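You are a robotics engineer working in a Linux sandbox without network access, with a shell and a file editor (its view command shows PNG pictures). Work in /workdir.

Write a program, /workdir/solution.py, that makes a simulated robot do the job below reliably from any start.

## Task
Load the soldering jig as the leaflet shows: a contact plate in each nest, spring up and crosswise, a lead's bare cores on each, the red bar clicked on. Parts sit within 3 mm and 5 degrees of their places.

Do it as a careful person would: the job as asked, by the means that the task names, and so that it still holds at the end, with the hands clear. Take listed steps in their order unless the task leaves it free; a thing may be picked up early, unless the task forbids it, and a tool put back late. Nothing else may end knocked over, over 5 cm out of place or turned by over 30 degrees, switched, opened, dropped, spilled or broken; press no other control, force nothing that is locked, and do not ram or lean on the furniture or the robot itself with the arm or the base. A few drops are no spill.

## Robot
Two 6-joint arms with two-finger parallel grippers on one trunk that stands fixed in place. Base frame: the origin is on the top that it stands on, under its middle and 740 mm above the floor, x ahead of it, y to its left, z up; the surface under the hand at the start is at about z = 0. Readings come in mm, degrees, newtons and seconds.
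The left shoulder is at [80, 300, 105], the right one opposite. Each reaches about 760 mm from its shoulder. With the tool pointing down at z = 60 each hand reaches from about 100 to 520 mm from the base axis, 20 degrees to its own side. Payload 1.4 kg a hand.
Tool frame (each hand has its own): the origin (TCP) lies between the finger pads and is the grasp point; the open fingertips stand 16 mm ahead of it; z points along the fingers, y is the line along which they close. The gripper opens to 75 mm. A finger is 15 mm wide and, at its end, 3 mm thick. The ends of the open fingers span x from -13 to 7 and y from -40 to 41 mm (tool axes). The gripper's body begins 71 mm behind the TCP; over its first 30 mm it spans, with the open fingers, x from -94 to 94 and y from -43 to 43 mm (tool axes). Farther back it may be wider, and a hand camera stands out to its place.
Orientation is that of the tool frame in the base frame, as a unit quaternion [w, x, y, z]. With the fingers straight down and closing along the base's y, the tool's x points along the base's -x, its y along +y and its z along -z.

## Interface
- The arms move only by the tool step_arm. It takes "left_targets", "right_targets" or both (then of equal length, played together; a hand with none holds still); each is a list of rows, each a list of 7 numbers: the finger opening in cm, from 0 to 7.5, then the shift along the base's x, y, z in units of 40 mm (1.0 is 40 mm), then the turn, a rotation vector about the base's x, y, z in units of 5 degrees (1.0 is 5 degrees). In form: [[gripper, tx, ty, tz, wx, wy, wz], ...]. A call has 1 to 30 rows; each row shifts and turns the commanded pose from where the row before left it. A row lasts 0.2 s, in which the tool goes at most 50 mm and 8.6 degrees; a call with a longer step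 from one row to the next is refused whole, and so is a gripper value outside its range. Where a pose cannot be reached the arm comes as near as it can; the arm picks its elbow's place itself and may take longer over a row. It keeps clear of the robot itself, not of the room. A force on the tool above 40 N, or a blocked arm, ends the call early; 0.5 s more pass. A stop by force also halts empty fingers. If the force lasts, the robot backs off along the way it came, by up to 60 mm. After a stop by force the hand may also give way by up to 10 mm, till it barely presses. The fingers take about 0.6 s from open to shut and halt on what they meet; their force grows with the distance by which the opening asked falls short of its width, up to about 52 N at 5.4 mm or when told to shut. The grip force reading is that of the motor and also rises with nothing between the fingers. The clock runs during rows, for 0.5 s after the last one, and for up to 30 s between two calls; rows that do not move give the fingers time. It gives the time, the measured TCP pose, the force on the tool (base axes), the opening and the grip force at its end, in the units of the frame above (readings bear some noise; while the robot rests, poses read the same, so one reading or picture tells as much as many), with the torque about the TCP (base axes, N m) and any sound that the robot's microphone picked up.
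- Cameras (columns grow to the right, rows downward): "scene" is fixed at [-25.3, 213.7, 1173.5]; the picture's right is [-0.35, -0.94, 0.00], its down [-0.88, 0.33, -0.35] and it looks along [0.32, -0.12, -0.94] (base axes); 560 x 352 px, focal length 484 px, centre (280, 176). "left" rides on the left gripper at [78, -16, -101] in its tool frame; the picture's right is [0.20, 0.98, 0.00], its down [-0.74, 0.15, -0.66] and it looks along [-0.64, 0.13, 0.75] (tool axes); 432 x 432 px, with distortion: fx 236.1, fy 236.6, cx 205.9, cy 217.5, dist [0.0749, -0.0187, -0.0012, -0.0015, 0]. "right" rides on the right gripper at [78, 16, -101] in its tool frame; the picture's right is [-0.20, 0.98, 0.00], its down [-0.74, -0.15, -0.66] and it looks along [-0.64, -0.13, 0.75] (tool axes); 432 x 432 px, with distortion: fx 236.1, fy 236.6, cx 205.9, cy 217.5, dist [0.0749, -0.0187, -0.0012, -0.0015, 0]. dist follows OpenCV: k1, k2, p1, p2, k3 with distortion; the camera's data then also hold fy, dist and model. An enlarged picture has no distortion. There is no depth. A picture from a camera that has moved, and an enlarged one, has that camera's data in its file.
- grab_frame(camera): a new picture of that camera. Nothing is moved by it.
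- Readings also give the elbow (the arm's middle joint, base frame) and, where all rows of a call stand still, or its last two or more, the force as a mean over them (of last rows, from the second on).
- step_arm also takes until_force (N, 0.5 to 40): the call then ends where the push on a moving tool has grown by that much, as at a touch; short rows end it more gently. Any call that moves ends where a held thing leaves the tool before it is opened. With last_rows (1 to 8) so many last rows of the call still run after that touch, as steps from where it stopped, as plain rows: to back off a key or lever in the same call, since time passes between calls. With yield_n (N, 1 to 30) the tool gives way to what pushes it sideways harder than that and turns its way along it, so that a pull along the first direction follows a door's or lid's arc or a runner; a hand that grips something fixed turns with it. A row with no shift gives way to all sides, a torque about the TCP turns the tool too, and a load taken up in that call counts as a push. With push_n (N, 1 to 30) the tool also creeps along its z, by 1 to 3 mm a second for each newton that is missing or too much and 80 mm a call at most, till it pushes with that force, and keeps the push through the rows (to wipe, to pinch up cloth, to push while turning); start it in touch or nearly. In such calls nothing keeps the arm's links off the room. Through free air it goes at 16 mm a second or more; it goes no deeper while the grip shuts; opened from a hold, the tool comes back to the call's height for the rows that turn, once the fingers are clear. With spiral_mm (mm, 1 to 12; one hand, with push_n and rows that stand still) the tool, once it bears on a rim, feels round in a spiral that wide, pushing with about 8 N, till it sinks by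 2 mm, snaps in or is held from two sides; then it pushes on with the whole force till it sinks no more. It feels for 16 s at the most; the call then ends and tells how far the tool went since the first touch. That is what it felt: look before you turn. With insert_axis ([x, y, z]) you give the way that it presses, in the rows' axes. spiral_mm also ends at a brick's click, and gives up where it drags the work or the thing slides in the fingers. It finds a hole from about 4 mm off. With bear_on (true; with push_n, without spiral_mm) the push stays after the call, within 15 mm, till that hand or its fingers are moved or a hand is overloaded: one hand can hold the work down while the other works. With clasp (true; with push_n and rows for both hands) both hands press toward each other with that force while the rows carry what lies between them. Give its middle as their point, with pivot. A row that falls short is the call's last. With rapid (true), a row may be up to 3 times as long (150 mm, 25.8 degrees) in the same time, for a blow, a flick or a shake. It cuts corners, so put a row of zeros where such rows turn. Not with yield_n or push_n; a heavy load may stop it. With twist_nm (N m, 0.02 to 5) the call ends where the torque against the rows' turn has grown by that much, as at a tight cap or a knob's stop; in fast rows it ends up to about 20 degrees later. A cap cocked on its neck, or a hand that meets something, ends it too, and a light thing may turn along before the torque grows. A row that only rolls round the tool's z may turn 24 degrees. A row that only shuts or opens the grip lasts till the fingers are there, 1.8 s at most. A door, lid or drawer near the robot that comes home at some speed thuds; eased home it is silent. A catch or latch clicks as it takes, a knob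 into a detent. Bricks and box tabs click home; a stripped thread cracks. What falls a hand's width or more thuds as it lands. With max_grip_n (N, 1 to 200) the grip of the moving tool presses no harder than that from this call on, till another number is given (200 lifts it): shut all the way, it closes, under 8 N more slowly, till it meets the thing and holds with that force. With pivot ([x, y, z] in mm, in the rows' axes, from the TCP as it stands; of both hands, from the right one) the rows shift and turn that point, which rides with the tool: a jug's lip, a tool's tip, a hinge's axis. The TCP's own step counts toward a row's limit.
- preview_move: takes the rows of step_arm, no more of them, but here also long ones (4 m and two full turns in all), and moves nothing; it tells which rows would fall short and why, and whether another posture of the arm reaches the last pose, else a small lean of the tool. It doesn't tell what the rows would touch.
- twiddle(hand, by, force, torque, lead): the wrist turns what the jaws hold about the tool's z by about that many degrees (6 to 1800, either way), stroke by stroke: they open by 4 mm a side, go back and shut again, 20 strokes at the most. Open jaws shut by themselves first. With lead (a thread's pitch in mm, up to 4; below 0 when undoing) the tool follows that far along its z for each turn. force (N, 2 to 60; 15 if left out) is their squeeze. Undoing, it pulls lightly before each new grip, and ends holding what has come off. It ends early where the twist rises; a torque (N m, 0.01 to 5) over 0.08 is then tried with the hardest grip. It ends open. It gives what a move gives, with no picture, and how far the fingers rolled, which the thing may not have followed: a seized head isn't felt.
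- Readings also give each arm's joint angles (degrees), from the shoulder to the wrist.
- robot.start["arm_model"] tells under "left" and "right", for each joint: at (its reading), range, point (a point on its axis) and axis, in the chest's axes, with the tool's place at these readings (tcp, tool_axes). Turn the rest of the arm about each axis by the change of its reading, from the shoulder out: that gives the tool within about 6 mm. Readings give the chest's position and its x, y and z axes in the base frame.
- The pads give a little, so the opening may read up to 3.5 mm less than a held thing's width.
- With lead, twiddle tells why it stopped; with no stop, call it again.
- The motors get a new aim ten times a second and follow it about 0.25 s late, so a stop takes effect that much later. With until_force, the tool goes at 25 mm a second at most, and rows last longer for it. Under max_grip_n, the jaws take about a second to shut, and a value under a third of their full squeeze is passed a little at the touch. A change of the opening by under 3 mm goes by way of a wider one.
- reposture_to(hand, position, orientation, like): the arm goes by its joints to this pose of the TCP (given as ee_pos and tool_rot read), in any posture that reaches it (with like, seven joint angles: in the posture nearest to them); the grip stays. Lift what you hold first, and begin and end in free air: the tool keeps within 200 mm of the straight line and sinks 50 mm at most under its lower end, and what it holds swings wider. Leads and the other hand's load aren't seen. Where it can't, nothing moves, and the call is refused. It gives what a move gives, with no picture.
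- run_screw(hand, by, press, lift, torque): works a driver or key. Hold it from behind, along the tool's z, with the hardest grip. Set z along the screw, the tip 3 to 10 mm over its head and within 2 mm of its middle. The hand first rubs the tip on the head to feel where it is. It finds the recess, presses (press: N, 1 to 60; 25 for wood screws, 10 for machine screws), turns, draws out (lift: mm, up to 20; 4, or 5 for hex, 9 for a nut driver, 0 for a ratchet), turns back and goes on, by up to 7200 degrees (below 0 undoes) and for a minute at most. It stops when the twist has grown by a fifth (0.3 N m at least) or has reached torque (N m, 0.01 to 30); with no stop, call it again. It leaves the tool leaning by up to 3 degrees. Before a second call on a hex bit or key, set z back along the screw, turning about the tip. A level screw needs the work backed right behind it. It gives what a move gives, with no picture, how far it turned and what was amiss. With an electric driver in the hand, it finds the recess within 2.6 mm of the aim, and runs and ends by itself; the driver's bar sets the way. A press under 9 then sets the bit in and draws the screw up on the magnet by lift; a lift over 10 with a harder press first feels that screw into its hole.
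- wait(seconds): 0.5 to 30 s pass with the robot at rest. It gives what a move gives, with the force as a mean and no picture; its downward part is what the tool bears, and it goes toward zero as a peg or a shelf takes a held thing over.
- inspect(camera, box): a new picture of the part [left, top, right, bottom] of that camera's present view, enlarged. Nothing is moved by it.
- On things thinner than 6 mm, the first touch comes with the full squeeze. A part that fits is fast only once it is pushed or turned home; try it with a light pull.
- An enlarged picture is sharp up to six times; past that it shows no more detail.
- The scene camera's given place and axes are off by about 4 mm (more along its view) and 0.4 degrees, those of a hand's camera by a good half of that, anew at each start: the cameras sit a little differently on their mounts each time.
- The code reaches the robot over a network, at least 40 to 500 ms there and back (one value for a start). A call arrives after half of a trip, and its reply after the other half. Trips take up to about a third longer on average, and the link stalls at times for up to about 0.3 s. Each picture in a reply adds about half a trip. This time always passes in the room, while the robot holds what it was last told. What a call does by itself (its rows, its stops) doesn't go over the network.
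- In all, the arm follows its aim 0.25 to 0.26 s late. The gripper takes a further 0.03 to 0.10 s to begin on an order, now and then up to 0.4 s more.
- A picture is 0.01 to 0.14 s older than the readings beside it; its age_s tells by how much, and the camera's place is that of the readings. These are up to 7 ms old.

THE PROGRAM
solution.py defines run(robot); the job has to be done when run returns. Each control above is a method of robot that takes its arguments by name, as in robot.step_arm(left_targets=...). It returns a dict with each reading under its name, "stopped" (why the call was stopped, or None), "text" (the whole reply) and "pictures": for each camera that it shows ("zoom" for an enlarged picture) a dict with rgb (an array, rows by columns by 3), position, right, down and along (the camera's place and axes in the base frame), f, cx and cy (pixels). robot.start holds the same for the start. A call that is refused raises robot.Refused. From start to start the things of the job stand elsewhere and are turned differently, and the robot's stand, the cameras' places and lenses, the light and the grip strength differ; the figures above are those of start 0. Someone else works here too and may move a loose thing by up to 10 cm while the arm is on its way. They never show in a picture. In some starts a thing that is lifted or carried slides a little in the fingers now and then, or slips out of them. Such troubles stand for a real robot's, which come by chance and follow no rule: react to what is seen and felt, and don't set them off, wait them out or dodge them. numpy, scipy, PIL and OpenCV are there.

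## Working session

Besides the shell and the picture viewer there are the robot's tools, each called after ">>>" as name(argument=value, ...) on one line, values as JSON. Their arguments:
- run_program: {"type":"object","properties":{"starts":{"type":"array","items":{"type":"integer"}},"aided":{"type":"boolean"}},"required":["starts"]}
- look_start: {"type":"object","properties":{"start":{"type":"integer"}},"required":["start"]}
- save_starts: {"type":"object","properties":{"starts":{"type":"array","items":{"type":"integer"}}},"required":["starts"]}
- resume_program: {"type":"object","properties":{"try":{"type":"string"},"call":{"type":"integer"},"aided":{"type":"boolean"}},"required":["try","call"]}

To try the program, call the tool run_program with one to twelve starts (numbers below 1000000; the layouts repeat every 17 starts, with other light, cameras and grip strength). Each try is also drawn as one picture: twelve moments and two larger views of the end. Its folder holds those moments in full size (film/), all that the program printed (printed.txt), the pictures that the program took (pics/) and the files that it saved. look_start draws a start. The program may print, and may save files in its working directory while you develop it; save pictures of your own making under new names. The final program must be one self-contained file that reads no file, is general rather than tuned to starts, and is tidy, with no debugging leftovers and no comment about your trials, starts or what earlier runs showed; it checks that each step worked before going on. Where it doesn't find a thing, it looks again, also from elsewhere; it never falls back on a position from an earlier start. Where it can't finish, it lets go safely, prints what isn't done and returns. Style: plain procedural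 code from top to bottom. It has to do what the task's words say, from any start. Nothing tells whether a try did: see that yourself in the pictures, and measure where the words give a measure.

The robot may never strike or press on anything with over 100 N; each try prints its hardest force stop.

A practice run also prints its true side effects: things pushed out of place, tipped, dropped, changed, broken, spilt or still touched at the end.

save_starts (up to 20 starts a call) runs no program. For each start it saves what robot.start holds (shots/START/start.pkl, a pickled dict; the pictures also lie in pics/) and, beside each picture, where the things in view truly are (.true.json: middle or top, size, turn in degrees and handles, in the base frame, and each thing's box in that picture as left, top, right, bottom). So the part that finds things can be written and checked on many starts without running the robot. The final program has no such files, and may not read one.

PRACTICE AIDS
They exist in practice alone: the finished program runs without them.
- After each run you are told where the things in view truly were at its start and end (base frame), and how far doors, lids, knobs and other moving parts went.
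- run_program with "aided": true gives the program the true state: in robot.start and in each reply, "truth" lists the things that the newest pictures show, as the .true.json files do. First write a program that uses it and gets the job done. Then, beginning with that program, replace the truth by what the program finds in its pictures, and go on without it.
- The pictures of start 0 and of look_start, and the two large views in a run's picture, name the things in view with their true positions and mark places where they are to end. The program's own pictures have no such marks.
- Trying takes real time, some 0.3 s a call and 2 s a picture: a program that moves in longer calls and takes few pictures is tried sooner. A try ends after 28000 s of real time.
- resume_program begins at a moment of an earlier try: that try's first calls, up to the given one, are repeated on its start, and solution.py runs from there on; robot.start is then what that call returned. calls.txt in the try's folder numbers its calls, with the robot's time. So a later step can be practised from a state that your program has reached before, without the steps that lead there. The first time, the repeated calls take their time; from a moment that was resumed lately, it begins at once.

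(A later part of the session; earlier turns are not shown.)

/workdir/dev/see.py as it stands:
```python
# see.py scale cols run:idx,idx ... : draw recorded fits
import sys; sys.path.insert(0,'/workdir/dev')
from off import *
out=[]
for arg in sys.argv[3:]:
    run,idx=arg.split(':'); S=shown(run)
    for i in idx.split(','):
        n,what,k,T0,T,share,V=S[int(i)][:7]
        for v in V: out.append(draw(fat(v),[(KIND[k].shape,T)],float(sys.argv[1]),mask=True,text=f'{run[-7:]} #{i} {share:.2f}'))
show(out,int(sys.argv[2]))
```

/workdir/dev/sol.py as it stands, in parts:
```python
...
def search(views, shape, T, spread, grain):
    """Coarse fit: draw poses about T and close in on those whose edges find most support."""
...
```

View /workdir/tmp/m.png

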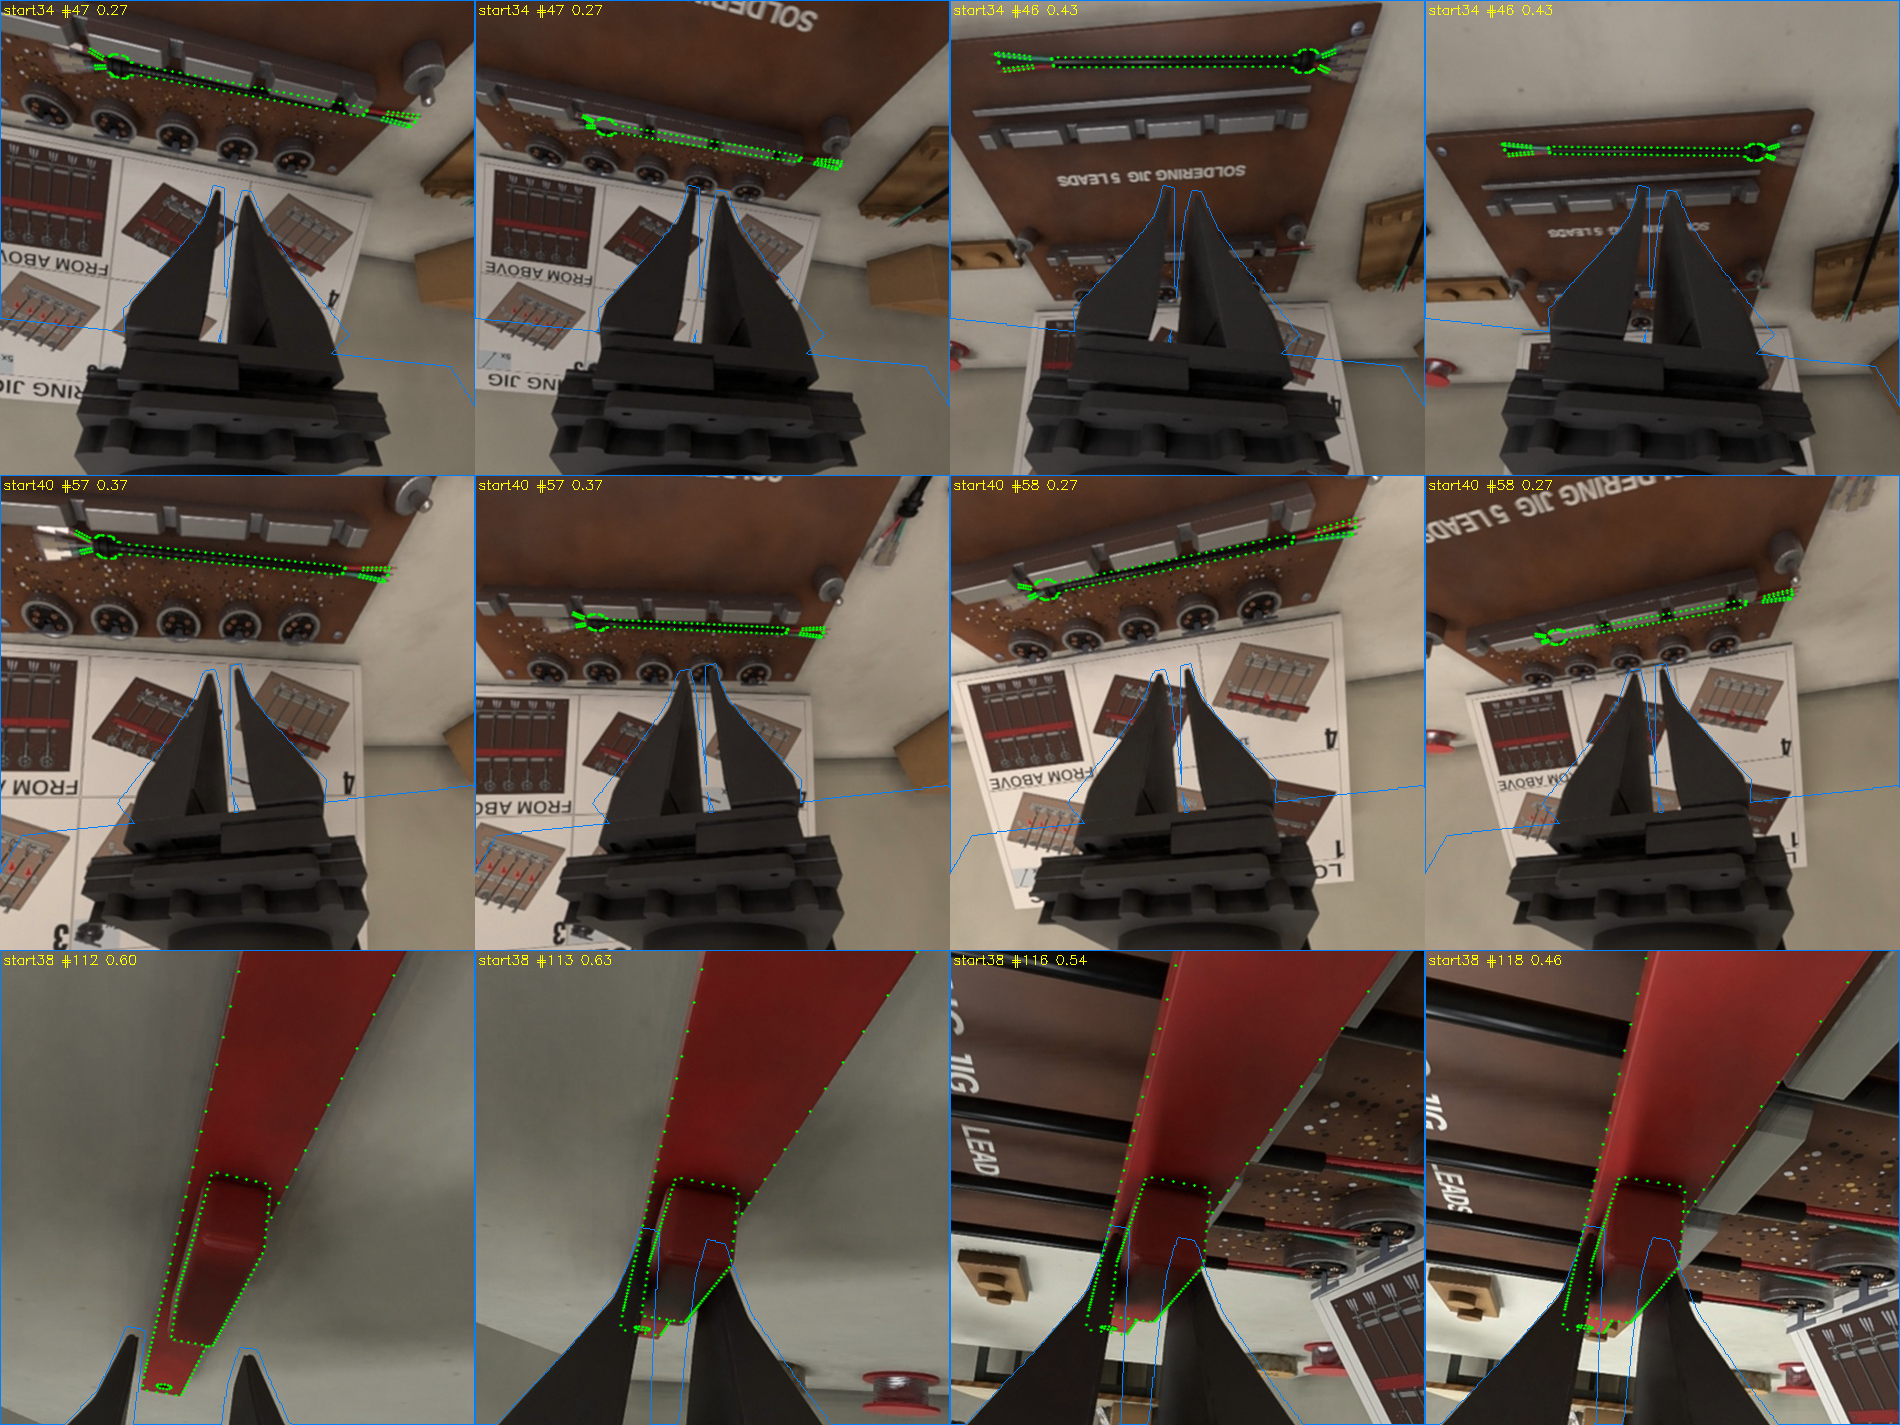

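```bash
cd /workdir; for s in 37 41 44 49; do echo == $s; grep "plan bar\|down\|left \[\|press\|heard" runs/022_start$s/log.txt | awk '/plan bar/{f=1} f' | cut -c1-140 | head -12; done; echo; grep -v "align\|checkpoint\|settled\|hover\|  jig" runs/022_start47/log.txt | awk '$1>150 && $1<470' | grep -v "at grasp\|shut" | cut -c1-150 | head -120
```

```text
== 37
419 617 plan bar right None 6.87 [-207.  -247.6    0. ] tilt 0 [ 0.5  0.  28.5  0.   0.   0. ] 28
432 640 left [ 1.7  4.   0.7 -1.   0.3 -0.6]
432 640 plan bar left 0 1.00 [21.8  0.  31.7] tilt 0 [ -0.5   0.   28.5   0.    0.  180. ] 28
455 682 down [0.2 0.1 0.2] [-0.5  0.7 -0.1 -0.5  0.   0. ]
459 685 left [-0.3  0.7 -0.8 -0.9 -1.  -0.1]
463 690    ! None ['heard: snap'] snap
463 690 press 0 [21.4  1.3 75. ] [-0.4  0.3  1.8]
== 41
450 702 plan bar right 1 11.86 [21.8  0.  31.7] tilt 0 [ -6.5   0.   29.    0.  -35.    0. ] 28
468 736    ! None ['heard: snap'] snap
470 736 down [2.2 4.9 3.4] [-0.7 -1.4  1.6  0.1 -0.7  0.3]
474 739 left [ 0.1 -0.7  1.3 -0.2 -1.5  0.2]
== 44
739 1082 plan bar right 1 1.51 [21.8  0.  31.7] tilt 0 [ -1.6   0.   29.3   0.  -10.    0. ] 28
757 1109 down [-2.2 -2.6 -2.1] [ 0.5  1.4  0.2 -0.3  0.3  0.1]
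761 1111 left [ 0.6  1.1 -0.7 -1.3  0.3  0.1]
765 1121 press 0 [22.8  0.6 77.7] [1.9 1.4 0. ]
766 1122    ! None ['heard: snap'] snap
766 1122 press 3 [23.1  0.6 76.3] [3.1 3.1 3.5]
== 49
686 1296 plan bar left 1 8.63 [21.8  0.  31.7] tilt 0 [ 6.4  0.  28.8  0.  30.   0. ] 28
713 1360 down [-0.8  0.5  1.4] [ 0.3 -0.6  2.5 -0.2 -0.5 -0.1]
717 1365 left [ 0.2 -0.2  2.6 -0.2 -0.7 -0. ]
722 1380 press 0 [20.3  0.3 76.2] [ 0.  -0.2  4.9]
723 1381    ! None ['heard: snap'] snap
723 1381 press 3 [20.5  0.3 75.3] [ 0.  -0.1  5.4]

154 316 lifted 0.20 [-0.6 -0.7 -0.5]
155 316 sight plate #11 at [ 127.2 -165.1   22.3] yaw -57 tilt 29 moved [-3.3 -0.5 -2.6 -0.1  0.2 -0.1] share 0.08/119
156 316 sight plate #12 at [ 126.  -166.3   22.4] yaw -57 tilt 31 moved [-4.4 -1.8 -2.5  1.4 -2.3 -1. ] share 0.10/120
158 319 examine plate #13 at [ 136.9 -165.4    6.7] yaw -61 tilt 31 moved [ 2.8  2.6  0.7  2.8  2.9 -2.5] share 0.57/126
158 319 plan plate right None 15.34 [-227.8  -75.1    0. ] tilt 0 [ -3.   -3.6  22.9  15.7 -15.7  89. ] 12
160 331 sight plate #14 at [ 136.8 -165.8    6.7] yaw -61 tilt 31 moved [-0.2 -0.5 -0.   0.2 -0.2 -0.3] share 0.58/126
163 338 lifted 0.40 [-0.1  0.2 -1.9]
164 338 sight plate #15 at [ 138.8 -164.3   37. ] yaw -60 tilt 32 moved [ 1.6  0.2  1.3  0.5 -0.8 -0.7] share 0.14/94
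165 338 sight plate #16 at [ 140.5 -167.4   39.5] yaw -60 tilt 30 moved [ 3.3 -2.9  3.8 -2.   2.8  1.8] share 0.46/76
167 343 sight plate #17 at [-226.   -74.2   38. ] yaw -4 tilt 1 moved [ 0.2  0.3 -0.2  0.5  0.  -0.1] share 0.50/77
168 343 sight plate #18 at [-225.8  -73.4   37.5] yaw -4 tilt 2 moved [ 0.4  1.1 -0.7  0.9  0.1 -0.1] share 0.54/77
172 350 sight plate #19 at [-225.8  -74.8    2.3] yaw -3 tilt 0 moved [ 0.5  1.1 -0.6 -0.5  0.1 -0. ] share 0.59/126
172 350 left [ 2.1  0.3  2.3 -0.1 -0.1 -0.1]
172 350 plan plate left 2 2.85 [118.3  50.   22. ] tilt 0 [ -3.   -2.6  22.4   7.9   7.9 -89.8] 12
175 361 examine plate #20 at [-224.6  -75.6    1.6] yaw -3 tilt 0 moved [ 1.2 -0.8 -0.7  0.5  0.1  0.2] share 0.66/120
177 367 sight plate #21 at [-224.9  -75.9    1.4] yaw -4 tilt 0 moved [-0.3 -0.4 -0.2 -0.   0.1 -0.5] share 0.63/112
180 373 lifted 0.60 [ 0.6  0.  -1. ]
181 373 sight plate #22 at [-224.   -77.4   29.7] yaw -4 tilt 0 moved [ 0.3  0.2  0.   0.3 -0.  -0.3] share 0.54/63
184 380 sight plate #23 at [116.7  49.6  59. ] yaw 179 tilt 1 moved [-0.  -0.2  0.1 -0.6  0.1  0.1] share 0.57/63
189 388 sight plate #24 at [118.5  49.6  23.7] yaw -179 tilt 1 moved [ 0.1 -0.4  0.6  0.4 -0.3  0.6] share 0.41/64
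190 388 sight plate #25 at [118.7  49.1  24.8] yaw -180 tilt 1 moved [ 0.3 -1.   1.7 -0.8 -0.3  0.5] share 0.48/65
190 388 down [-0.4  0.5  0.9] [ 0.2 -0.4  1.7  0.5 -0.5  0.5]
194 392 sight plate #26 at [118.6  49.4  23.9] yaw -180 tilt 1 moved [ 0.1 -0.2  0.2  0.   0.2 -0.5] share 0.52/112
194 392 left [ 0.3 -0.6  1.9  0.5 -0.3  0.1]
197 401 examine plate #27 at [  76.9 -279.1    3.7] yaw -146 tilt 27 moved [  -5.1   -3.1    1.2  -35.1    8.  -145.5] share 0.54/121
197 401 plan plate right None 1.76 [ -21.4 -103.3   12. ] tilt 0 [  4.4  -2.4  11.3  35.3  -8.9 148. ] 38
199 410 sight plate #28 at [  77.4 -278.6    3.2] yaw -145 tilt 27 moved [ 0.5  0.6 -0.6  0.2 -0.2  1.4] share 0.42/115
202 417 lifted 26.40 [-1.2 -0.2 -0.8]
203 417 sight plate #29 at [  78.2 -281.1   29.3] yaw -145 tilt 28 moved [ 0.9 -0.2  0.2  0.5  1.5 -0.8] share 0.15/92
204 417 sight plate #30 at [  77.9 -281.    29.3] yaw -145 tilt 30 moved [ 0.6 -0.1  0.2  0.2  4.  -0.7] share 0.19/95
206 422 sight plate #31 at [ -21.8 -104.7   47.1] yaw -117 tilt 1 moved [ 0.6  0.8  0.7 -0.2  0.4  0. ] share 0.18/95
207 422 sight plate #32 at [ -22.  -104.9   46.6] yaw -117 tilt 11 moved [ 0.4  0.6  0.2 -6.7  8.9  0. ] share 0.22/93
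212 432 sight plate #33 at [ -15.9 -106.3   13.6] yaw -121 tilt 2 moved [ 3.4 -3.3  1.4  0.1  2.2 -4.1] share 0.53/114
212 432 left [ 5.5 -2.9  1.6  0.7  1.5 -3.9]
212 432 plan plate left 2 2.75 [118.3 100.   22. ] tilt 0 [-3.  -1.6 22.6  7.9 -7.9 89.8] 12
215 448 examine plate #34 at [ -17.1 -105.1   12.9] yaw -124 tilt 1 moved [-1.2  1.2 -0.7 -1.  -0.7 -3. ] share 0.67/120
217 457 sight plate #35 at [ -16.5 -104.8   12.6] yaw -124 tilt 0 moved [ 0.6  0.3 -0.3  0.1 -0.4  0.4] share 0.66/124
220 463 lifted 0.40 [-0.1  0.9  0.7]
221 463 sight plate #36 at [ -16.9 -106.5   40.4] yaw -124 tilt 1 moved [ 0.   0.2 -0.4  0.5  0.7 -0.1] share 0.59/65
224 467 sight plate #37 at [116.3 101.2  57. ] yaw -180 tilt 0 moved [-0.   0.1  0.1 -0.2  0.3 -0. ] share 0.50/66
225 467 sight plate #38 at [116.3 101.4  57.2] yaw -180 tilt 0 moved [-0.   0.3  0.2 -0.1  0.2 -0. ] share 0.50/66
234 482 sight plate #39 at [118.4  98.6  22.3] yaw -180 tilt 1 moved [-0.   0.2  0.1 -0.5  0.1  0. ] share 0.41/65
235 482 sight plate #40 at [118.4  99.1  22.9] yaw -180 tilt 1 moved [-0.1  0.7  0.7 -0.8 -0.1  0.1] share 0.46/66
235 482 down [-0.7  0.3  0.2] [ 0.1 -1.4  0.3 -0.8 -0.   0. ]
239 487 sight plate #41 at [118.4  99.6  22.3] yaw -180 tilt 1 moved [-0.   1.1 -0.  -0.1 -0.   0.1] share 0.54/124
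239 487 left [ 0.1 -0.4  0.3 -0.9 -0.1  0.1]
241 492 examine plate #42 at [-58.8  36.5  12.3] yaw -52 tilt 0 moved [ -2.8   0.5   1.8   0.1   0.3 -52.1] share 0.62/127
241 492 plan plate left 1 5.60 [118.3 -50.   22. ] tilt 0 [ -3.   -5.2  22.7  22.  -22.   88. ] 12
243 499 sight plate #43 at [-58.   37.3  12.4] yaw -52 tilt 1 moved [ 0.8  0.8  0.1 -0.7  0.1  0.1] share 0.38/124
246 506 lifted 0.40 [-0.4  0.4 -1.5]
247 506 sight plate #44 at [-57.3  36.9  41.5] yaw -52 tilt 1 moved [-0.   0.4  0.1  0.2  0.  -0.1] share 0.54/71
250 511 sight plate #45 at [116.1 -50.8  57.2] yaw 180 tilt 0 moved [-0.1  0.1  0.1 -0.3  0.2  0. ] share 0.52/71
255 519 sight plate #46 at [118.9 -51.9  21.8] yaw 180 tilt 1 moved [ 0.   0.2 -0.1 -0.4 -0.3  0.1] share 0.36/72
256 519 sight plate #47 at [118.9 -51.8  21.9] yaw 180 tilt 1 moved [ 0.   0.3 -0.  -0.5 -0.3  0.1] share 0.37/72
256 519 down [ 2.3 -1.  -0.3] [ 0.6 -1.9 -0.2 -0.7 -0.6 -0. ]
260 524 sight plate #48 at [118.7 -51.1  21.9] yaw 180 tilt 0 moved [-0.2  0.8  0.   0.4  0.8 -0.2] share 0.49/123
260 524 left [ 0.4 -1.1 -0.1 -0.3  0.2 -0.2]
262 529 examine plate #49 at [-139.7  328.3   12.3] yaw 59 tilt 101 moved [-5.7 -3.7  9.8 86.5 56.  36.4] share 0.16/109
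264 536 examine plate #50 at [-138.7  331.     2.6] yaw 68 tilt 42 moved [ -4.7  -1.    0.1 -43.5  -9.9  69.8] share 0.16/110
319 615 spotted b[  20 -434   12]0.73 l[-78 216  20]0.93 l[-74 264  20]0.91 l[-156  498   12]0.87 l[-60 310  20]0.87 l[-62 354  28]0.85 l[-92  32  28]
321 623 examine plate #51 at [-63.5 -86.1  11.8] yaw -59 tilt 1 moved [  0.5  -6.1   9.3  -0.4   0.5 -59.4] share 0.53/106
321 623 plan plate left 0 12.47 [ 118.3 -100.    22. ] tilt 0 [ -3.   -5.2  22.7  22.  -22.   88. ] 7
324 636 examine plate #52 at [-61.3 -86.1  12.5] yaw -60 tilt 0 moved [ 2.2 -0.   0.7 -0.2 -0.1 -0.8] share 0.65/123
326 642 sight plate #53 at [-61.4 -86.1  12.5] yaw -60 tilt 1 moved [-0.1 -0.  -0.  -0.5 -0.2  0.3] share 0.28/124
328 644 examine plate #54 at [-61.9 -86.9  12.9] yaw -60 tilt 0 moved [-0.5 -0.8  0.4 -0.  -0.2  0.1] share 0.63/118
328 644 plan plate left 0 8.70 [ 118.3 -100.    22. ] tilt 0 [ -3.   -6.5  22.3  27.4 -27.4  86.9] 12
330 652 sight plate #55 at [-61.4 -86.7  13.2] yaw -58 tilt 1 moved [ 0.4  0.2  0.3 -0.3  0.4  1.6] share 0.17/125
332 654 examine plate #56 at [-61.9 -86.6  12.5] yaw -60 tilt 1 moved [-0.1  0.3 -0.4 -0.2  0.2 -0. ] share 0.64/123
332 654 plan plate left 0 9.21 [ 118.3 -100.    22. ] tilt 0 [ -3.   -6.5  22.3  27.4 -27.4  86.9] 12
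334 662 sight plate #57 at [-61.  -86.6  12.8] yaw -55 tilt 4 moved [ 1.  -0.   0.3  3.8  1.   5. ] share 0.21/127
336 665 examine plate #58 at [-61.8 -86.9  12.9] yaw -60 tilt 0 moved [ 0.1 -0.2  0.4  0.1 -0.2  0. ] share 0.63/118
336 665 plan plate left 0 12.59 [ 118.3 -100.    22. ] tilt 0 [ -3.   -6.5  22.3  27.4 -27.4  86.9] 7
338 672 sight plate #59 at [-61.5 -86.4  13.2] yaw -59 tilt 1 moved [ 0.3  0.5  0.3 -0.1  0.9  0.8] share 0.23/124
340 676 examine plate #60 at [-62.  -86.5  12.7] yaw -60 tilt 1 moved [-0.1  0.3 -0.2 -0.   0.4 -0.1] share 0.67/121
340 676 plan plate left 0 9.74 [ 118.3 -100.    22. ] tilt 0 [ -3.   -6.5  22.3  27.4 -27.4  86.9] 12
342 682 sight plate #61 at [-62.1 -86.8  13.1] yaw -60 tilt 2 moved [-0.2 -0.3  0.4  1.  -2.8  0.2] share 0.19/125
344 688 examine plate #62 at [-62.3 -87.5  13.1] yaw -60 tilt 1 moved [-0.4 -1.   0.4 -0.2 -0.2  0.2] share 0.64/120
344 688 plan plate left 0 11.67 [ 118.3 -100.    22. ] tilt 0 [ -3.   -5.2  22.7  22.  -22.   88. ] 12
346 700 sight plate #63 at [-61.9 -86.6  13.3] yaw -60 tilt 1 moved [ 0.4  1.   0.3 -0.2  0.6  0.5] share 0.29/124
348 702 examine plate #64 at [-61.8 -86.6  12.5] yaw -60 tilt 1 moved [ 0.5  1.  -0.5  0.2 -0.1 -0.1] share 0.63/123
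348 702 plan plate left 0 8.76 [ 118.3 -100.    22. ] tilt 0 [ -3.   -6.5  22.3  27.4 -27.4  86.9] 12
350 710 sight plate #65 at [-61.5 -86.4  12.8] yaw -59 tilt 1 moved [ 0.3  0.2  0.2 -0.1 -0.9  0.7] share 0.20/124
352 714 examine plate #66 at [-61.8 -88.2  12.3] yaw -60 tilt 0 moved [-0.  -1.6 -0.2  0.1 -0.4  0. ] share 0.52/110
352 714 plan plate left None 12.20 [-197.1  -70.9    0. ] tilt 0 [-3.  -1.6 22.6  7.9 -7.9 89.8] 12
354 728 sight plate #67 at [-61.8 -86.8  12.5] yaw -60 tilt 0 moved [ 0.1  1.4  0.1  0.3  0.2 -0.1] share 0.53/124
357 734 lifted 0.60 [ 0.6 -1.  -0.9]
358 734 sight plate #68 at [-60.9 -87.5  41.5] yaw -61 tilt 1 moved [ 0.6  0.5  0.1 -0.4  0.3 -0.3] share 0.57/56
360 741 sight plate #69 at [-195.2  -72.    36. ] yaw 137 tilt 1 moved [-0.2 -0.2 -0.1 -0.3  0.5 -0.2] share 0.61/56
364 747 sight plate #70 at [-197.2  -71.9    1.1] yaw 137 tilt 1 moved [-0.1  0.   0.2 -0.3  0.5  0.4] share 0.53/120
364 747 left [-0.1 -1.   1.1 -0.5  0.5  0.5]
427 834 spotted b[  18 -432   12]0.77 l[-80 216  20]0.92 l[-164  502   12]0.89 l[-72 262  20]0.86 l[-58 356  20]0.85 l[-62 308  20]0.82 p[-198  -70   
429 845 examine plate #71 at [-197.5  -70.7   -0.1] yaw 137 tilt 1 moved [  0.5  -0.7  -2.6   0.8  -0.2 137.4] share 0.58/121
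429 845 plan plate left 0 3.10 [ 118.3 -100.    22. ] tilt 0 [ -3.   -4.6  22.5  15.7  15.7 -89. ] 12
432 862 examine plate #72 at [-196.2  -69.5    0.5] yaw 137 tilt 1 moved [ 1.3  1.1  0.6 -0.6  0.2 -0.3] share 0.64/125
434 868 sight plate #73 at [-196.6  -69.1    0.6] yaw 137 tilt 1 moved [-0.4  0.4  0.2  0.5 -0.1 -0.1] share 0.65/96
437 874 lifted 0.70 [ 0.3 -0.4 -0.1]
438 874 sight plate #74 at [-195.4  -71.9   29.3] yaw 137 tilt 1 moved [-1.3 -0.8  0.5 -0.2  0.4 -0.2] share 0.57/62
441 878 sight plate #75 at [ 116.7 -102.6   57.3] yaw 179 tilt 1 moved [-0.  -0.2  0.1 -0.5  0.1 -0. ] share 0.55/63
448 889 sight plate #76 at [ 117.9 -100.    22. ] yaw 180 tilt 0 moved [ 0.   0.   0.2  0.1  0.3 -0.1] share 0.41/62
449 889 sight plate #77 at [ 118.  -100.1   22.5] yaw 180 tilt 1 moved [ 0.1 -0.1  0.7  0.8  0.2 -0.1] share 0.40/64
449 889 down [-2.6  0.8 -0.2] [-0.4  0.   0.   0.1  0.4 -0. ]
453 893 sight plate #78 at [ 118.  -100.4   21.9] yaw -180 tilt 0 moved [ 0.1 -0.5 -0.1  0.2 -0.1  0.4] share 0.46/92
453 893 left [-0.3 -0.4 -0.1  0.3  0.3  0.3]
456 899 examine plate #79 at [119.1  -0.9  22.4] yaw -180 tilt 1 moved [ 0.8 -0.9  0.4  0.  -0.9  0.1] share 0.45/104
459 902 examine plate #80 at [118.6  49.2  22.7] yaw -180 tilt 0 moved [ 0.3 -0.8  0.7  0.4 -0.1  0.1] share 0.63/112
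462 905 examine plate #81 at [119.  100.3  22.2] yaw -180 tilt 0 moved [ 0.7  0.3  0.2  0.3 -0.2  0.4] share 0.49/109
465 908 examine plate #82 at [120.3 -50.1  21.5] yaw -180 tilt 1 moved [ 2.  -0.1 -0.5  0.2 -1.1  0.2] share 0.42/115
468 912 examine plate #83 at [ 119.1 -101.    22.4] yaw -180 tilt 1 moved [ 0.8 -1.   0.4 -0.3 -0.9  0.3] share 0.48/113
468 912 LOADED plate True
```

```bash
cd /workdir; grep -v "align\|checkpoint\|settled\|hover\|  jig" runs/022_start47/log.txt | awk '$1>145 && $1<165' | cut -c1-150; python3 dev/see.py 0.9 4 022_start47:9,10,11,14,16,28,29,31,33,55,54,46
```

```text
147 285 examine plate #9 at [ 134.4 -168.2    5.4] yaw -58 tilt 28 moved [  0.4  -0.2   2.9  25.9  14.2 -59.9] share 0.59/124
147 285 plan plate right None 12.25 [-197.8  -52.4    0. ] tilt 0 [ -3.   -3.6  22.9  15.7 -15.7  89. ] 12
149 303 sight plate #10 at [ 134.1 -168.     6. ] yaw -58 tilt 28 moved [-0.3  0.2  0.6  0.1 -0.2 -0. ] share 0.59/126
150 307 at grasp [7.6 3.  7.4] [ 0.7 -1.   2.1]
151 310 at grasp [7.5 2.7 6.9] [ 0.4 -2.7  3.8]
152 313 at grasp [7.  1.9 6.3] [ 1.5 -1.6  4.7]
153 314 shut 0.20
154 316 lifted 0.20 [-0.6 -0.7 -0.5]
155 316 sight plate #11 at [ 127.2 -165.1   22.3] yaw -57 tilt 29 moved [-3.3 -0.5 -2.6 -0.1  0.2 -0.1] share 0.08/119
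156 316 sight plate #12 at [ 126.  -166.3   22.4] yaw -57 tilt 31 moved [-4.4 -1.8 -2.5  1.4 -2.3 -1. ] share 0.10/120
158 319 examine plate #13 at [ 136.9 -165.4    6.7] yaw -61 tilt 31 moved [ 2.8  2.6  0.7  2.8  2.9 -2.5] share 0.57/126
158 319 plan plate right None 15.34 [-227.8  -75.1    0. ] tilt 0 [ -3.   -3.6  22.9  15.7 -15.7  89. ] 12
160 331 sight plate #14 at [ 136.8 -165.8    6.7] yaw -61 tilt 31 moved [-0.2 -0.5 -0.   0.2 -0.2 -0.3] share 0.58/126
161 335 at grasp [0.1 1.4 0.2] [ 0.2 -0.2 -0.5]
162 336 shut 0.40
163 338 lifted 0.40 [-0.1  0.2 -1.9]
164 338 sight plate #15 at [ 138.8 -164.3   37. ] yaw -60 tilt 32 moved [ 1.6  0.2  1.3  0.5 -0.8 -0.7] share 0.14/94
```

View /workdir/tmp/m.png

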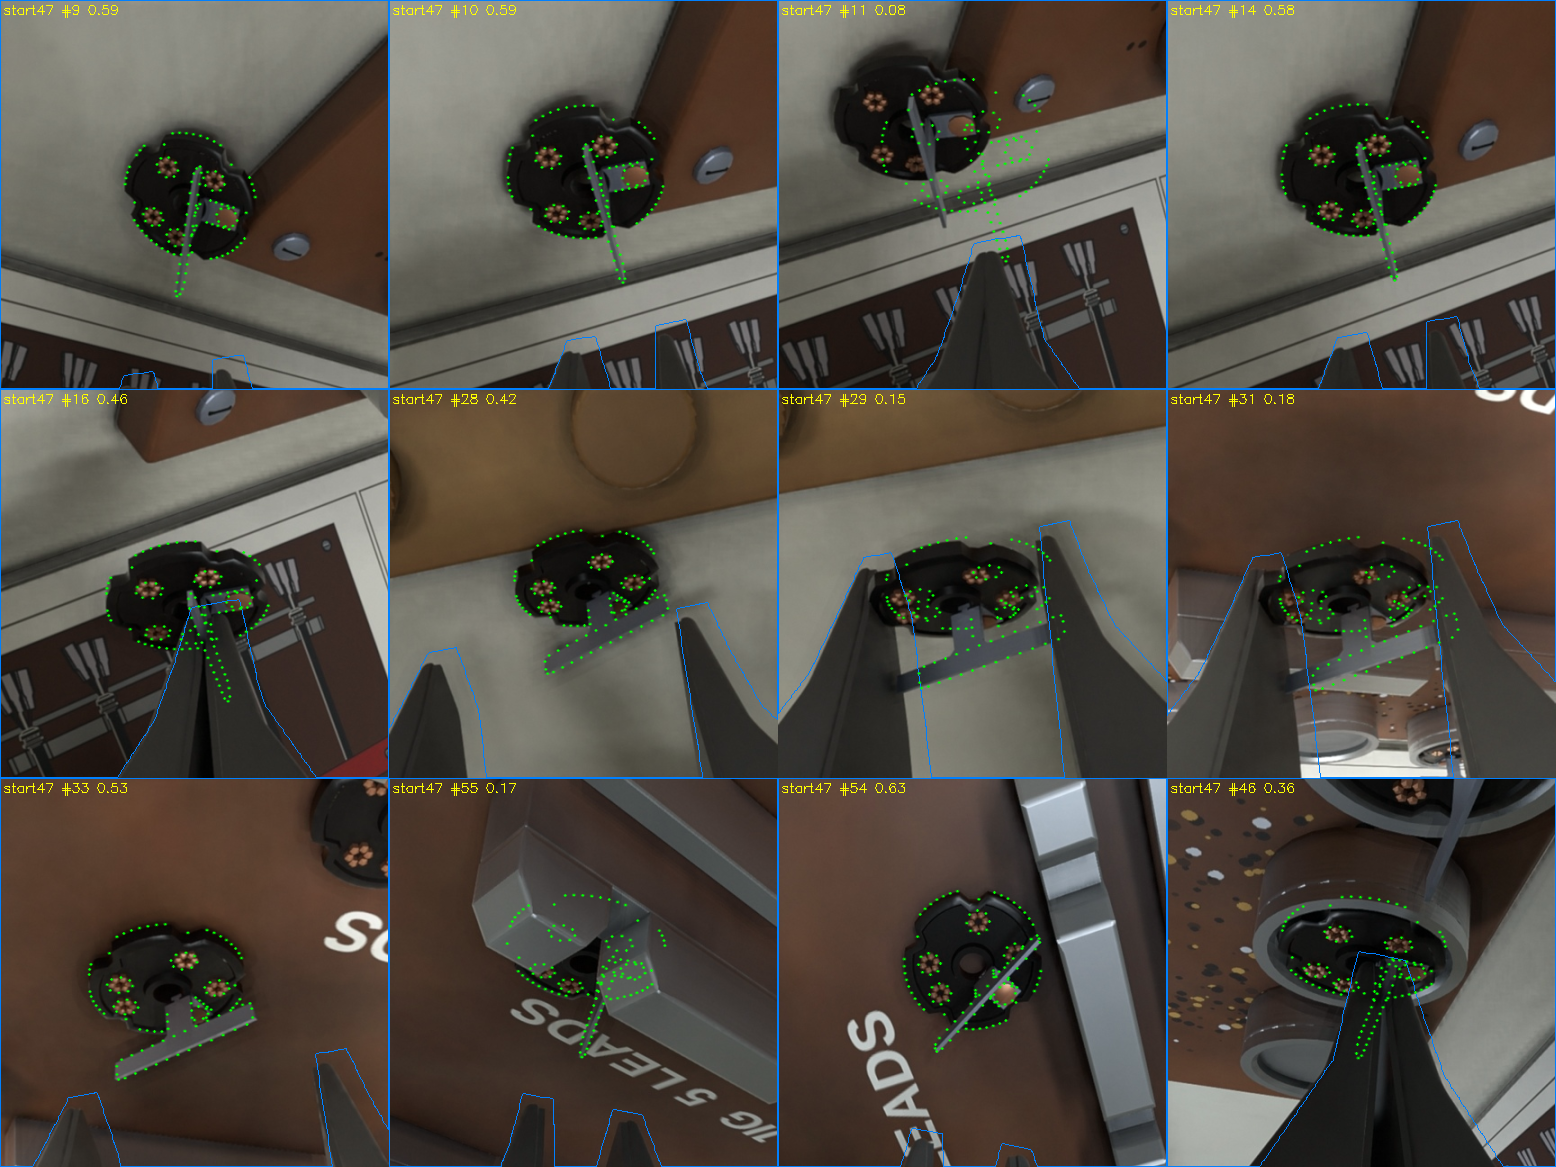

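```bash
cd /workdir; grep "   !" runs/022_*/log.txt | grep -v heard | cut -c1-260; echo; F="align\|checkpoint\|settled\|hover\|  jig\|shut"; grep -v "$F" runs/022_start44/log.txt | awk '$1>104 && $1<204' | cut -c1-150 | grep -v "at grasp" | tail -22; echo; grep "left \[" runs/022_start41/log.txt | head -7;  grep "examine" runs/022_start41/log.txt | awk '$1>250 && $1<300' | cut -c1-140; for s in 38 40; do echo; grep -v "$F" runs/022_start$s/log.txt | grep -A9 -B1 "\] 38$" | cut -c1-150 | head -24; done
```

```text
108 182 sight plate #1 at [ -46.6 -341.1    0.9] yaw -102 tilt 1 moved [-0.6 -0.3  0.1 -0.4 -0.1  0. ] share 0.66/111
111 187 lifted 0.70 [-0.5  0.3 -0.5]
112 187 sight plate #2 at [ -45.5 -340.9   30.1] yaw -102 tilt 1 moved [-0.3 -0.2  0.5  0.1 -0.4  0.1] share 0.63/69
115 190 sight plate #3 at [ 120.1 -103.6   59.2] yaw -180 tilt 0 moved [-0.   0.1  0.2 -0.   0.3  0.1] share 0.57/69
122 200 sight plate #4 at [ 117.9 -100.1   21.4] yaw 180 tilt 0 moved [ 0.1  0.1  0.2 -0.3  0.   0.1] share 0.50/69
123 200 sight plate #5 at [ 118.  -100.    21.8] yaw 180 tilt 0 moved [ 0.1  0.2  0.6 -0.1  0.   0. ] share 0.51/69
123 200 down [-1.  -0.9 -0.9] [-0.4 -0.1 -0.6 -0.3  0.1 -0. ]
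127 203 sight plate #6 at [118.9 -99.6  21.5] yaw 180 tilt 0 moved [ 1.   0.5  0.2 -0.   0.2 -0.3] share 0.60/116
127 203 left [ 0.6  0.4 -0.5 -0.3  0.3 -0.4]
129 206 examine plate #7 at [  -3.6 -294.4   13.1] yaw 42 tilt 31 moved [-7.6 -2.4  2.6 31.5  6.  42.6] share 0.40/107
129 206 plan plate right 0 3.19 [118.3 -50.   22. ] tilt 0 [ -3.    3.6  22.9 -15.7 -15.7 -89. ] 12
131 214 sight plate #8 at [  -1.  -293.3   14. ] yaw 41 tilt 32 moved [ 2.6  1.1  1.   0.6  0.4 -0.7] share 0.46/99
134 219 lifted 0.70 [ 0.4  0.6 -1.6]
135 219 sight plate #9 at [   0.5 -293.9   42.2] yaw 42 tilt 29 moved [ 0.1 -0.6  0.5 -1.1 -2.5 -0.1] share 0.48/67
136 219 sight plate #10 at [  -0.  -293.7   43.8] yaw 42 tilt 29 moved [-0.4 -0.3  2.2 -1.7 -2.1  0. ] share 0.58/68
139 225 sight plate #11 at [118.2 -51.4  63.1] yaw 180 tilt 1 moved [-0.  -0.1  0.  -0.1 -0.  -0. ] share 0.53/68
144 232 sight plate #12 at [119.1 -48.9  23.7] yaw -180 tilt 0 moved [-0.  -0.1  0.  -0.   0.1 -0. ] share 0.58/68
144 232 down [-1.8 -2.2 -0.7] [ 0.8  1.1  1.7  0.3 -0.3  0. ]
148 234 sight plate #13 at [118.6 -50.   23. ] yaw 179 tilt 0 moved [-0.5 -1.1 -0.7 -0.5  0.1 -0.6] share 0.56/121
148 234 left [ 0.3  0.   1.  -0.2 -0.2 -0.6]
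150 237 examine plate #14 at [ 117.8 -275.3   18.6] yaw -95 tilt 151 moved [   3.8    0.7    0.1  105.9 -115.8  -29.6] share 0.37/89
152 242 examine plate #15 at [ 117.5 -275.1   18. ] yaw -95 tilt 150 moved [   3.5    0.9   -0.5  105.7 -116.2  -31.3] share 0.34/89

141 251 left [ 0.6 -1.5  2.5 -1.8 -0.9 -1. ]
164 288 left [-0.6 -0.4  0.2 -0.2  0.3  0.1]
190 331 left [ 0.  -0.2  2.  -0.2 -0.4  0.1]
211 365 left [ 0.6 -0.   1.4  2.8 -0.8  0. ]
232 403 left [-0.1  0.1 -0.   1.4  0.2 -0.1]
275 458 left [-0.   0.2  0.8 -0.1 -0.4 -0. ]
321 523 left [ 0.1 -0.2  0.7 -0.   0.1 -0. ]
252 424 examine plate #40 at [ 119.  -100.3   23.8] yaw -180 tilt 7 moved [ 0.1 -0.3  0.4  4.1 -0.9  0.1] share 0.57/117
278 461 examine plate #48 at [118.9  99.2  21.5] yaw 179 tilt 3 moved [ 0.6 -0.8 -0.5 -1.3 -2.3 -1.1] share 0.47/125
281 463 examine plate #49 at [117.6   0.8  22.4] yaw -180 tilt 1 moved [-0.7  0.8  0.4 -0.2  0.5  0. ] share 0.62/125
284 466 examine plate #50 at [118.   50.9  22.1] yaw 180 tilt 0 moved [-0.3  0.9  0.1 -0.   0.1 -0. ] share 0.59/125
287 472 examine plate #51 at [ 119.1 -100.7   21.9] yaw -180 tilt 0 moved [ 0.8 -0.7 -0.1  0.3 -0.2  0.3] share 0.57/111
290 474 examine plate #52 at [119.1 -51.1  22.2] yaw -179 tilt 1 moved [ 0.8 -1.1  0.2  0.3 -0.6  0.5] share 0.56/106
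294 479 examine lead #53 at [-95.1  95.   23.5] yaw -90 tilt 0 moved [  -1.1  169.    -4.5   -0.4    0.3 -180. ] share 0.34/271
298 484 examine lead #54 at [-96.3  98.3  27.3] yaw -90 tilt 0 moved [  -2.3  172.3   -0.7    0.     0.6 -180. ] share 0.33/277

227 348 examine plate #34 at [  30.6 -350.2   10.8] yaw -2 tilt 86 moved [  2.6  -0.2   0.3  82.1 -28.3  23.8] share 0.55/116
227 348 plan plate right None 2.88 [-155.6 -259.5    5.7] tilt 25 [  4.9   7.3   8.1 -25.9  48.6  52. ] 38
229 357 sight plate #35 at [  29.8 -348.9   14.1] yaw -1 tilt 86 moved [-0.8  1.4  3.3 -0.2  0.   0. ] share 0.56/122
230 360 at grasp [1.8 0.9 2.2] [ 0.  -0.2  0.1]
231 363 at grasp [-1.  -0.8 -1.8] [-0.7 -0.2  0.3]
233 365 lifted 25.20 [ 0.5  0.4 -1.1]
234 365 sight plate #36 at [  29.3 -348.2   43. ] yaw -1 tilt 86 moved [ 0.2  0.9  0.2  0.5 -0.2  0.3] share 0.52/106
236 370 sight plate #37 at [-155.8 -258.6   40.4] yaw -96 tilt 25 moved [-0.1 -0.1  0.  -0.2  0.1 -0.1] share 0.57/107
241 378 sight plate #38 at [-154.3 -259.1    5.5] yaw -96 tilt 25 moved [ 1.5 -0.3 -0.1 -1.3  1.  -0. ] share 0.30/122
241 378 left [-0.2  0.6 -0.1  0.3  0.3  0.2]
243 380 examine plate #39 at [-154.3 -258.8    1.2] yaw -93 tilt 0 moved [ 1.6  0.1 -4.3 14.4 19.9  0.3] share 0.69/124

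177 291 examine plate #19 at [   5.1 -215.1    6.4] yaw 12 tilt 147 moved [  1.1  -3.1   3.9 168.4  17.6 -50.4] share 0.50/89
177 291 plan plate right None 15.64 [-107.1 -404.7   10.2] tilt 147 [ -8.8  -0.   -5.1 160.8   0.1 -80.7] 38
179 300 sight plate #20 at [   7.7 -213.1    8.4] yaw 12 tilt 147 moved [ 2.5  2.   2.1  0.3 -0.1  0.4] share 0.54/117
180 304 at grasp [1.2 1.8 2.2] [-0.8  0.3  0.4]
181 306 at grasp [0.4 1.2 1.4] [-1.4  0.2  1.9]
183 309 lifted 25.20 [-0.5 -0.5 -0.7]
184 309 sight plate #21 at [   9.2 -214.5   38.1] yaw 12 tilt 146 moved [ 0.8 -0.1  0.3 -0.   1.1 -0.1] share 0.45/97
185 309 sight plate #22 at [   9.1 -214.6   38.2] yaw 12 tilt 146 moved [ 0.8 -0.1  0.4 -0.   1.1 -0.1] share 0.44/97
187 314 sight plate #23 at [-104.9 -403.3   45.5] yaw -126 tilt 146 moved [-0.4  0.3 -0.  -0.3 -0.3 -0.2] share 0.35/95
188 314 sight plate #24 at [-105.2 -403.5   45.2] yaw -126 tilt 146 moved [-0.6  0.  -0.3 -0.3 -0.3 -0.2] share 0.33/95
192 320 sight plate #25 at [-103.5 -404.1   10.5] yaw -126 tilt 147 moved [ 1.2  1.6 -2.4 -0.5  1.1  0.1] share 0.58/117
192 320 left [ 3.6  0.6  0.3 -0.4  0.8  0.6]
192 320 plan plate right None 9.49 [ 112.6 -632.5   12.1] tilt 64 [ -10.5    0.1   -1.8   -0.7 -107.5   -0.5] 38
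194 328 sight plate #26 at [-100.9 -401.9   11.2] yaw -125 tilt 146 moved [ 2.5  2.2  0.7  1.1 -0.7  0.9] share 0.59/86
195 331 at grasp [-2.6  1.2  1. ] [ 1.9  0.3 -1. ]
196 334 at grasp [-1.5  0.8  1.2] [1.6 0.2 0.7]
198 336 lifted 26.90 [-0.3 -0.1 -0.6]
199 336 sight plate #27 at [ -99.5 -403.2   40. ] yaw -125 tilt 146 moved [-0.3 -0.4  0.3  0.  -0.3 -0.7] share 0.64/69
201 341 sight plate #28 at [ 110.  -630.9   47.2] yaw -34 tilt 65 moved [-0.1  0.  -0.  -0.  -0.3 -0.2] share 0.68/69
206 350 sight plate #29 at [ 112.2 -634.7    9.9] yaw -35 tilt 64 moved [-1.  -0.9 -2.2 -0.2  0.3 -0. ] share 0.09/99
206 350 left [ 0.6 -1.3  0.  -0.2  0.2  0.1]
208 352 examine plate #30 at [ 106.6 -634.2    0.7] yaw -31 tilt 1 moved [ -6.6  -0.4 -11.4 -35.8 -53.5   3.6] share 0.53/108
208 352 plan plate right None 6.87 [ 0.3 46.5 12. ] tilt 0 [ -3.9   4.4  10.8 -13.7 -30.5 -47. ] 38
210 359 sight plate #31 at [ 106.  -634.9    1.3] yaw -31 tilt 1 moved [-0.6 -0.7  0.6 -0.1  0.1 -0.1] share 0.49/115
```

```bash
cd /workdir; cat > tmp/d.py <<'E'
import re,glob,sys,numpy as np,ast
np.set_printoptions(precision=2,suppress=True,linewidth=170)
R=[]
for f in sorted(glob.glob(f'runs/{sys.argv[1]}_*/log.txt')):
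    for l in open(f):
        m=re.search(r'settled (\w+) (\d+) (\[.*?\]) (\[.*?\])',l)
        if m: R.append((f,m[1],int(m[2]),ast.literal_eval(m[3]),ast.literal_eval(m[4])))
q=np.array([r[3] for r in R]); e=np.array([r[4] for r in R]); print(len(R),np.median(e,0),1.48*np.median(abs(e-np.median(e,0)),0))
for f in sorted({r[0] for r in R}):
    for s in('left','right'):
        k=[i for i,r in enumerate(R) if r[0]==f and r[1]==s]
        if len(k)>8: print(f[9:17],s,len(k),np.median(e[k],0),e[k].std(0))
k=[i for i in range(1,len(R)) if R[i][2]==1]; a=e[np.array(k)-1]; b=e[k]
print('corr first/second',[round(np.corrcoef(a[:,j],b[:,j])[0,1],2) for j in range(6)])
for lo,hi in((-40,0),(0,20),(20,40),(40,90)):
    k=(q[:,1]>=lo)&(q[:,1]<hi); print(lo,hi,k.sum(),np.median(e[k],0),e[k].std(0))
E
python3 tmp/d.py 022; python3 - <<'E'
import re,glob,numpy as np,collections
D=collections.defaultdict(list)
for f in glob.glob('/workdir/runs/022_*/log.txt'):
    for l in open(f):
        m=re.search(r'(examine|sight) (\w+) .*share ([\d.]+)/',l)
        if m: D[m[1],m[2]].append(float(m[3]))
        m=re.search(r'align.*?([\d.]+)/(\d+)$',l)
        if m: D['align',''].append(float(m[1]))
for k,v in sorted(D.items()): print(k,np.histogram(v,np.arange(.05,.8,.05))[0])
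E
```

```text
528 [-0.04  0.03  0.03 -0.09  0.01  0.04] [0.15 0.37 0.44 0.36 0.16 0.2 ]
start34/ left 38 [ 0.12  0.23 -0.34  0.08  0.12  0.29] [0.1  0.23 0.39 0.47 0.15 0.11]
start34/ right 9 [-0.13 -0.01  0.17 -0.27 -0.11  0.06] [0.06 0.17 0.27 0.16 0.13 0.11]
start37/ left 62 [-0.1  -0.01  0.05 -0.1   0.01  0.08] [0.08 0.32 0.23 0.31 0.26 0.11]
start38/ left 69 [-0.04  0.16 -0.3   0.07  0.02  0.1 ] [0.13 0.43 0.37 0.5  0.24 0.16]
start40/ right 31 [ 0.07  0.05  0.18 -0.32 -0.11  0.29] [0.1  0.22 0.42 0.27 0.2  0.11]
start41/ left 47 [-0.1  -0.04 -0.2   0.11  0.01  0.  ] [0.11 0.24 0.23 0.31 0.14 0.15]
start44/ left 51 [ 0.05 -0.05  0.42 -0.35  0.15  0.08] [0.11 0.44 0.36 0.42 0.16 0.13]
start44/ right 44 [-0.11 -0.34  0.52 -0.28  0.03 -0.01] [0.14 0.31 0.29 0.3  0.14 0.14]
start47/ left 59 [-0.19 -0.19  0.18 -0.06 -0.04 -0.06] [0.13 0.39 0.45 0.51 0.16 0.16]
start47/ right 16 [ 0.22 -0.05  0.15 -0.17 -0.16  0.3 ] [0.27 0.49 0.58 0.17 0.21 0.1 ]
start49/ left 88 [-0.01  0.23 -0.07  0.07 -0.03 -0.15] [0.14 0.61 0.42 0.59 0.33 0.18]
corr first/second [np.float64(0.84), np.float64(0.78), np.float64(0.61), np.float64(0.6), np.float64(0.85), np.float64(0.74)]
-40 0 20 [-0.04 -0.07  0.2  -0.29  0.07  0.03] [0.19 0.25 0.34 0.32 0.19 0.3 ]
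0 20 181 [-0.05  0.01  0.   -0.04  0.   -0.02] [0.15 0.41 0.37 0.46 0.27 0.2 ]
20 40 219 [-0.04  0.02  0.03 -0.08  0.    0.08] [0.18 0.5  0.42 0.46 0.19 0.19]
40 90 108 [-0.01  0.1   0.07 -0.19  0.02  0.07] [0.13 0.43 0.59 0.48 0.26 0.17]
('align', '') [  0   0   0   0   3  14  14   9  45 120 182 135  79  57]
('examine', 'bar') [1 1 0 0 0 0 1 2 3 2 3 0 0 0]
('examine', 'lead') [ 0  0  1  4 36 15 26 49 17 10 16  5  2  0]
('examine', 'plate') [ 0  0  3  0  2  1  3  5 11 14 31 32 15  1]
('sight', 'bar') [ 0  0  0  0  0  0  0  4  8  5 17  7  4  2]
('sight', 'lead') [ 0  0  0  3  4 15  6 17 49 70 68 27 27  0]
('sight', 'plate') [ 2  3  4  4  2  7  6 28 43 53 78 43 21  5]
```

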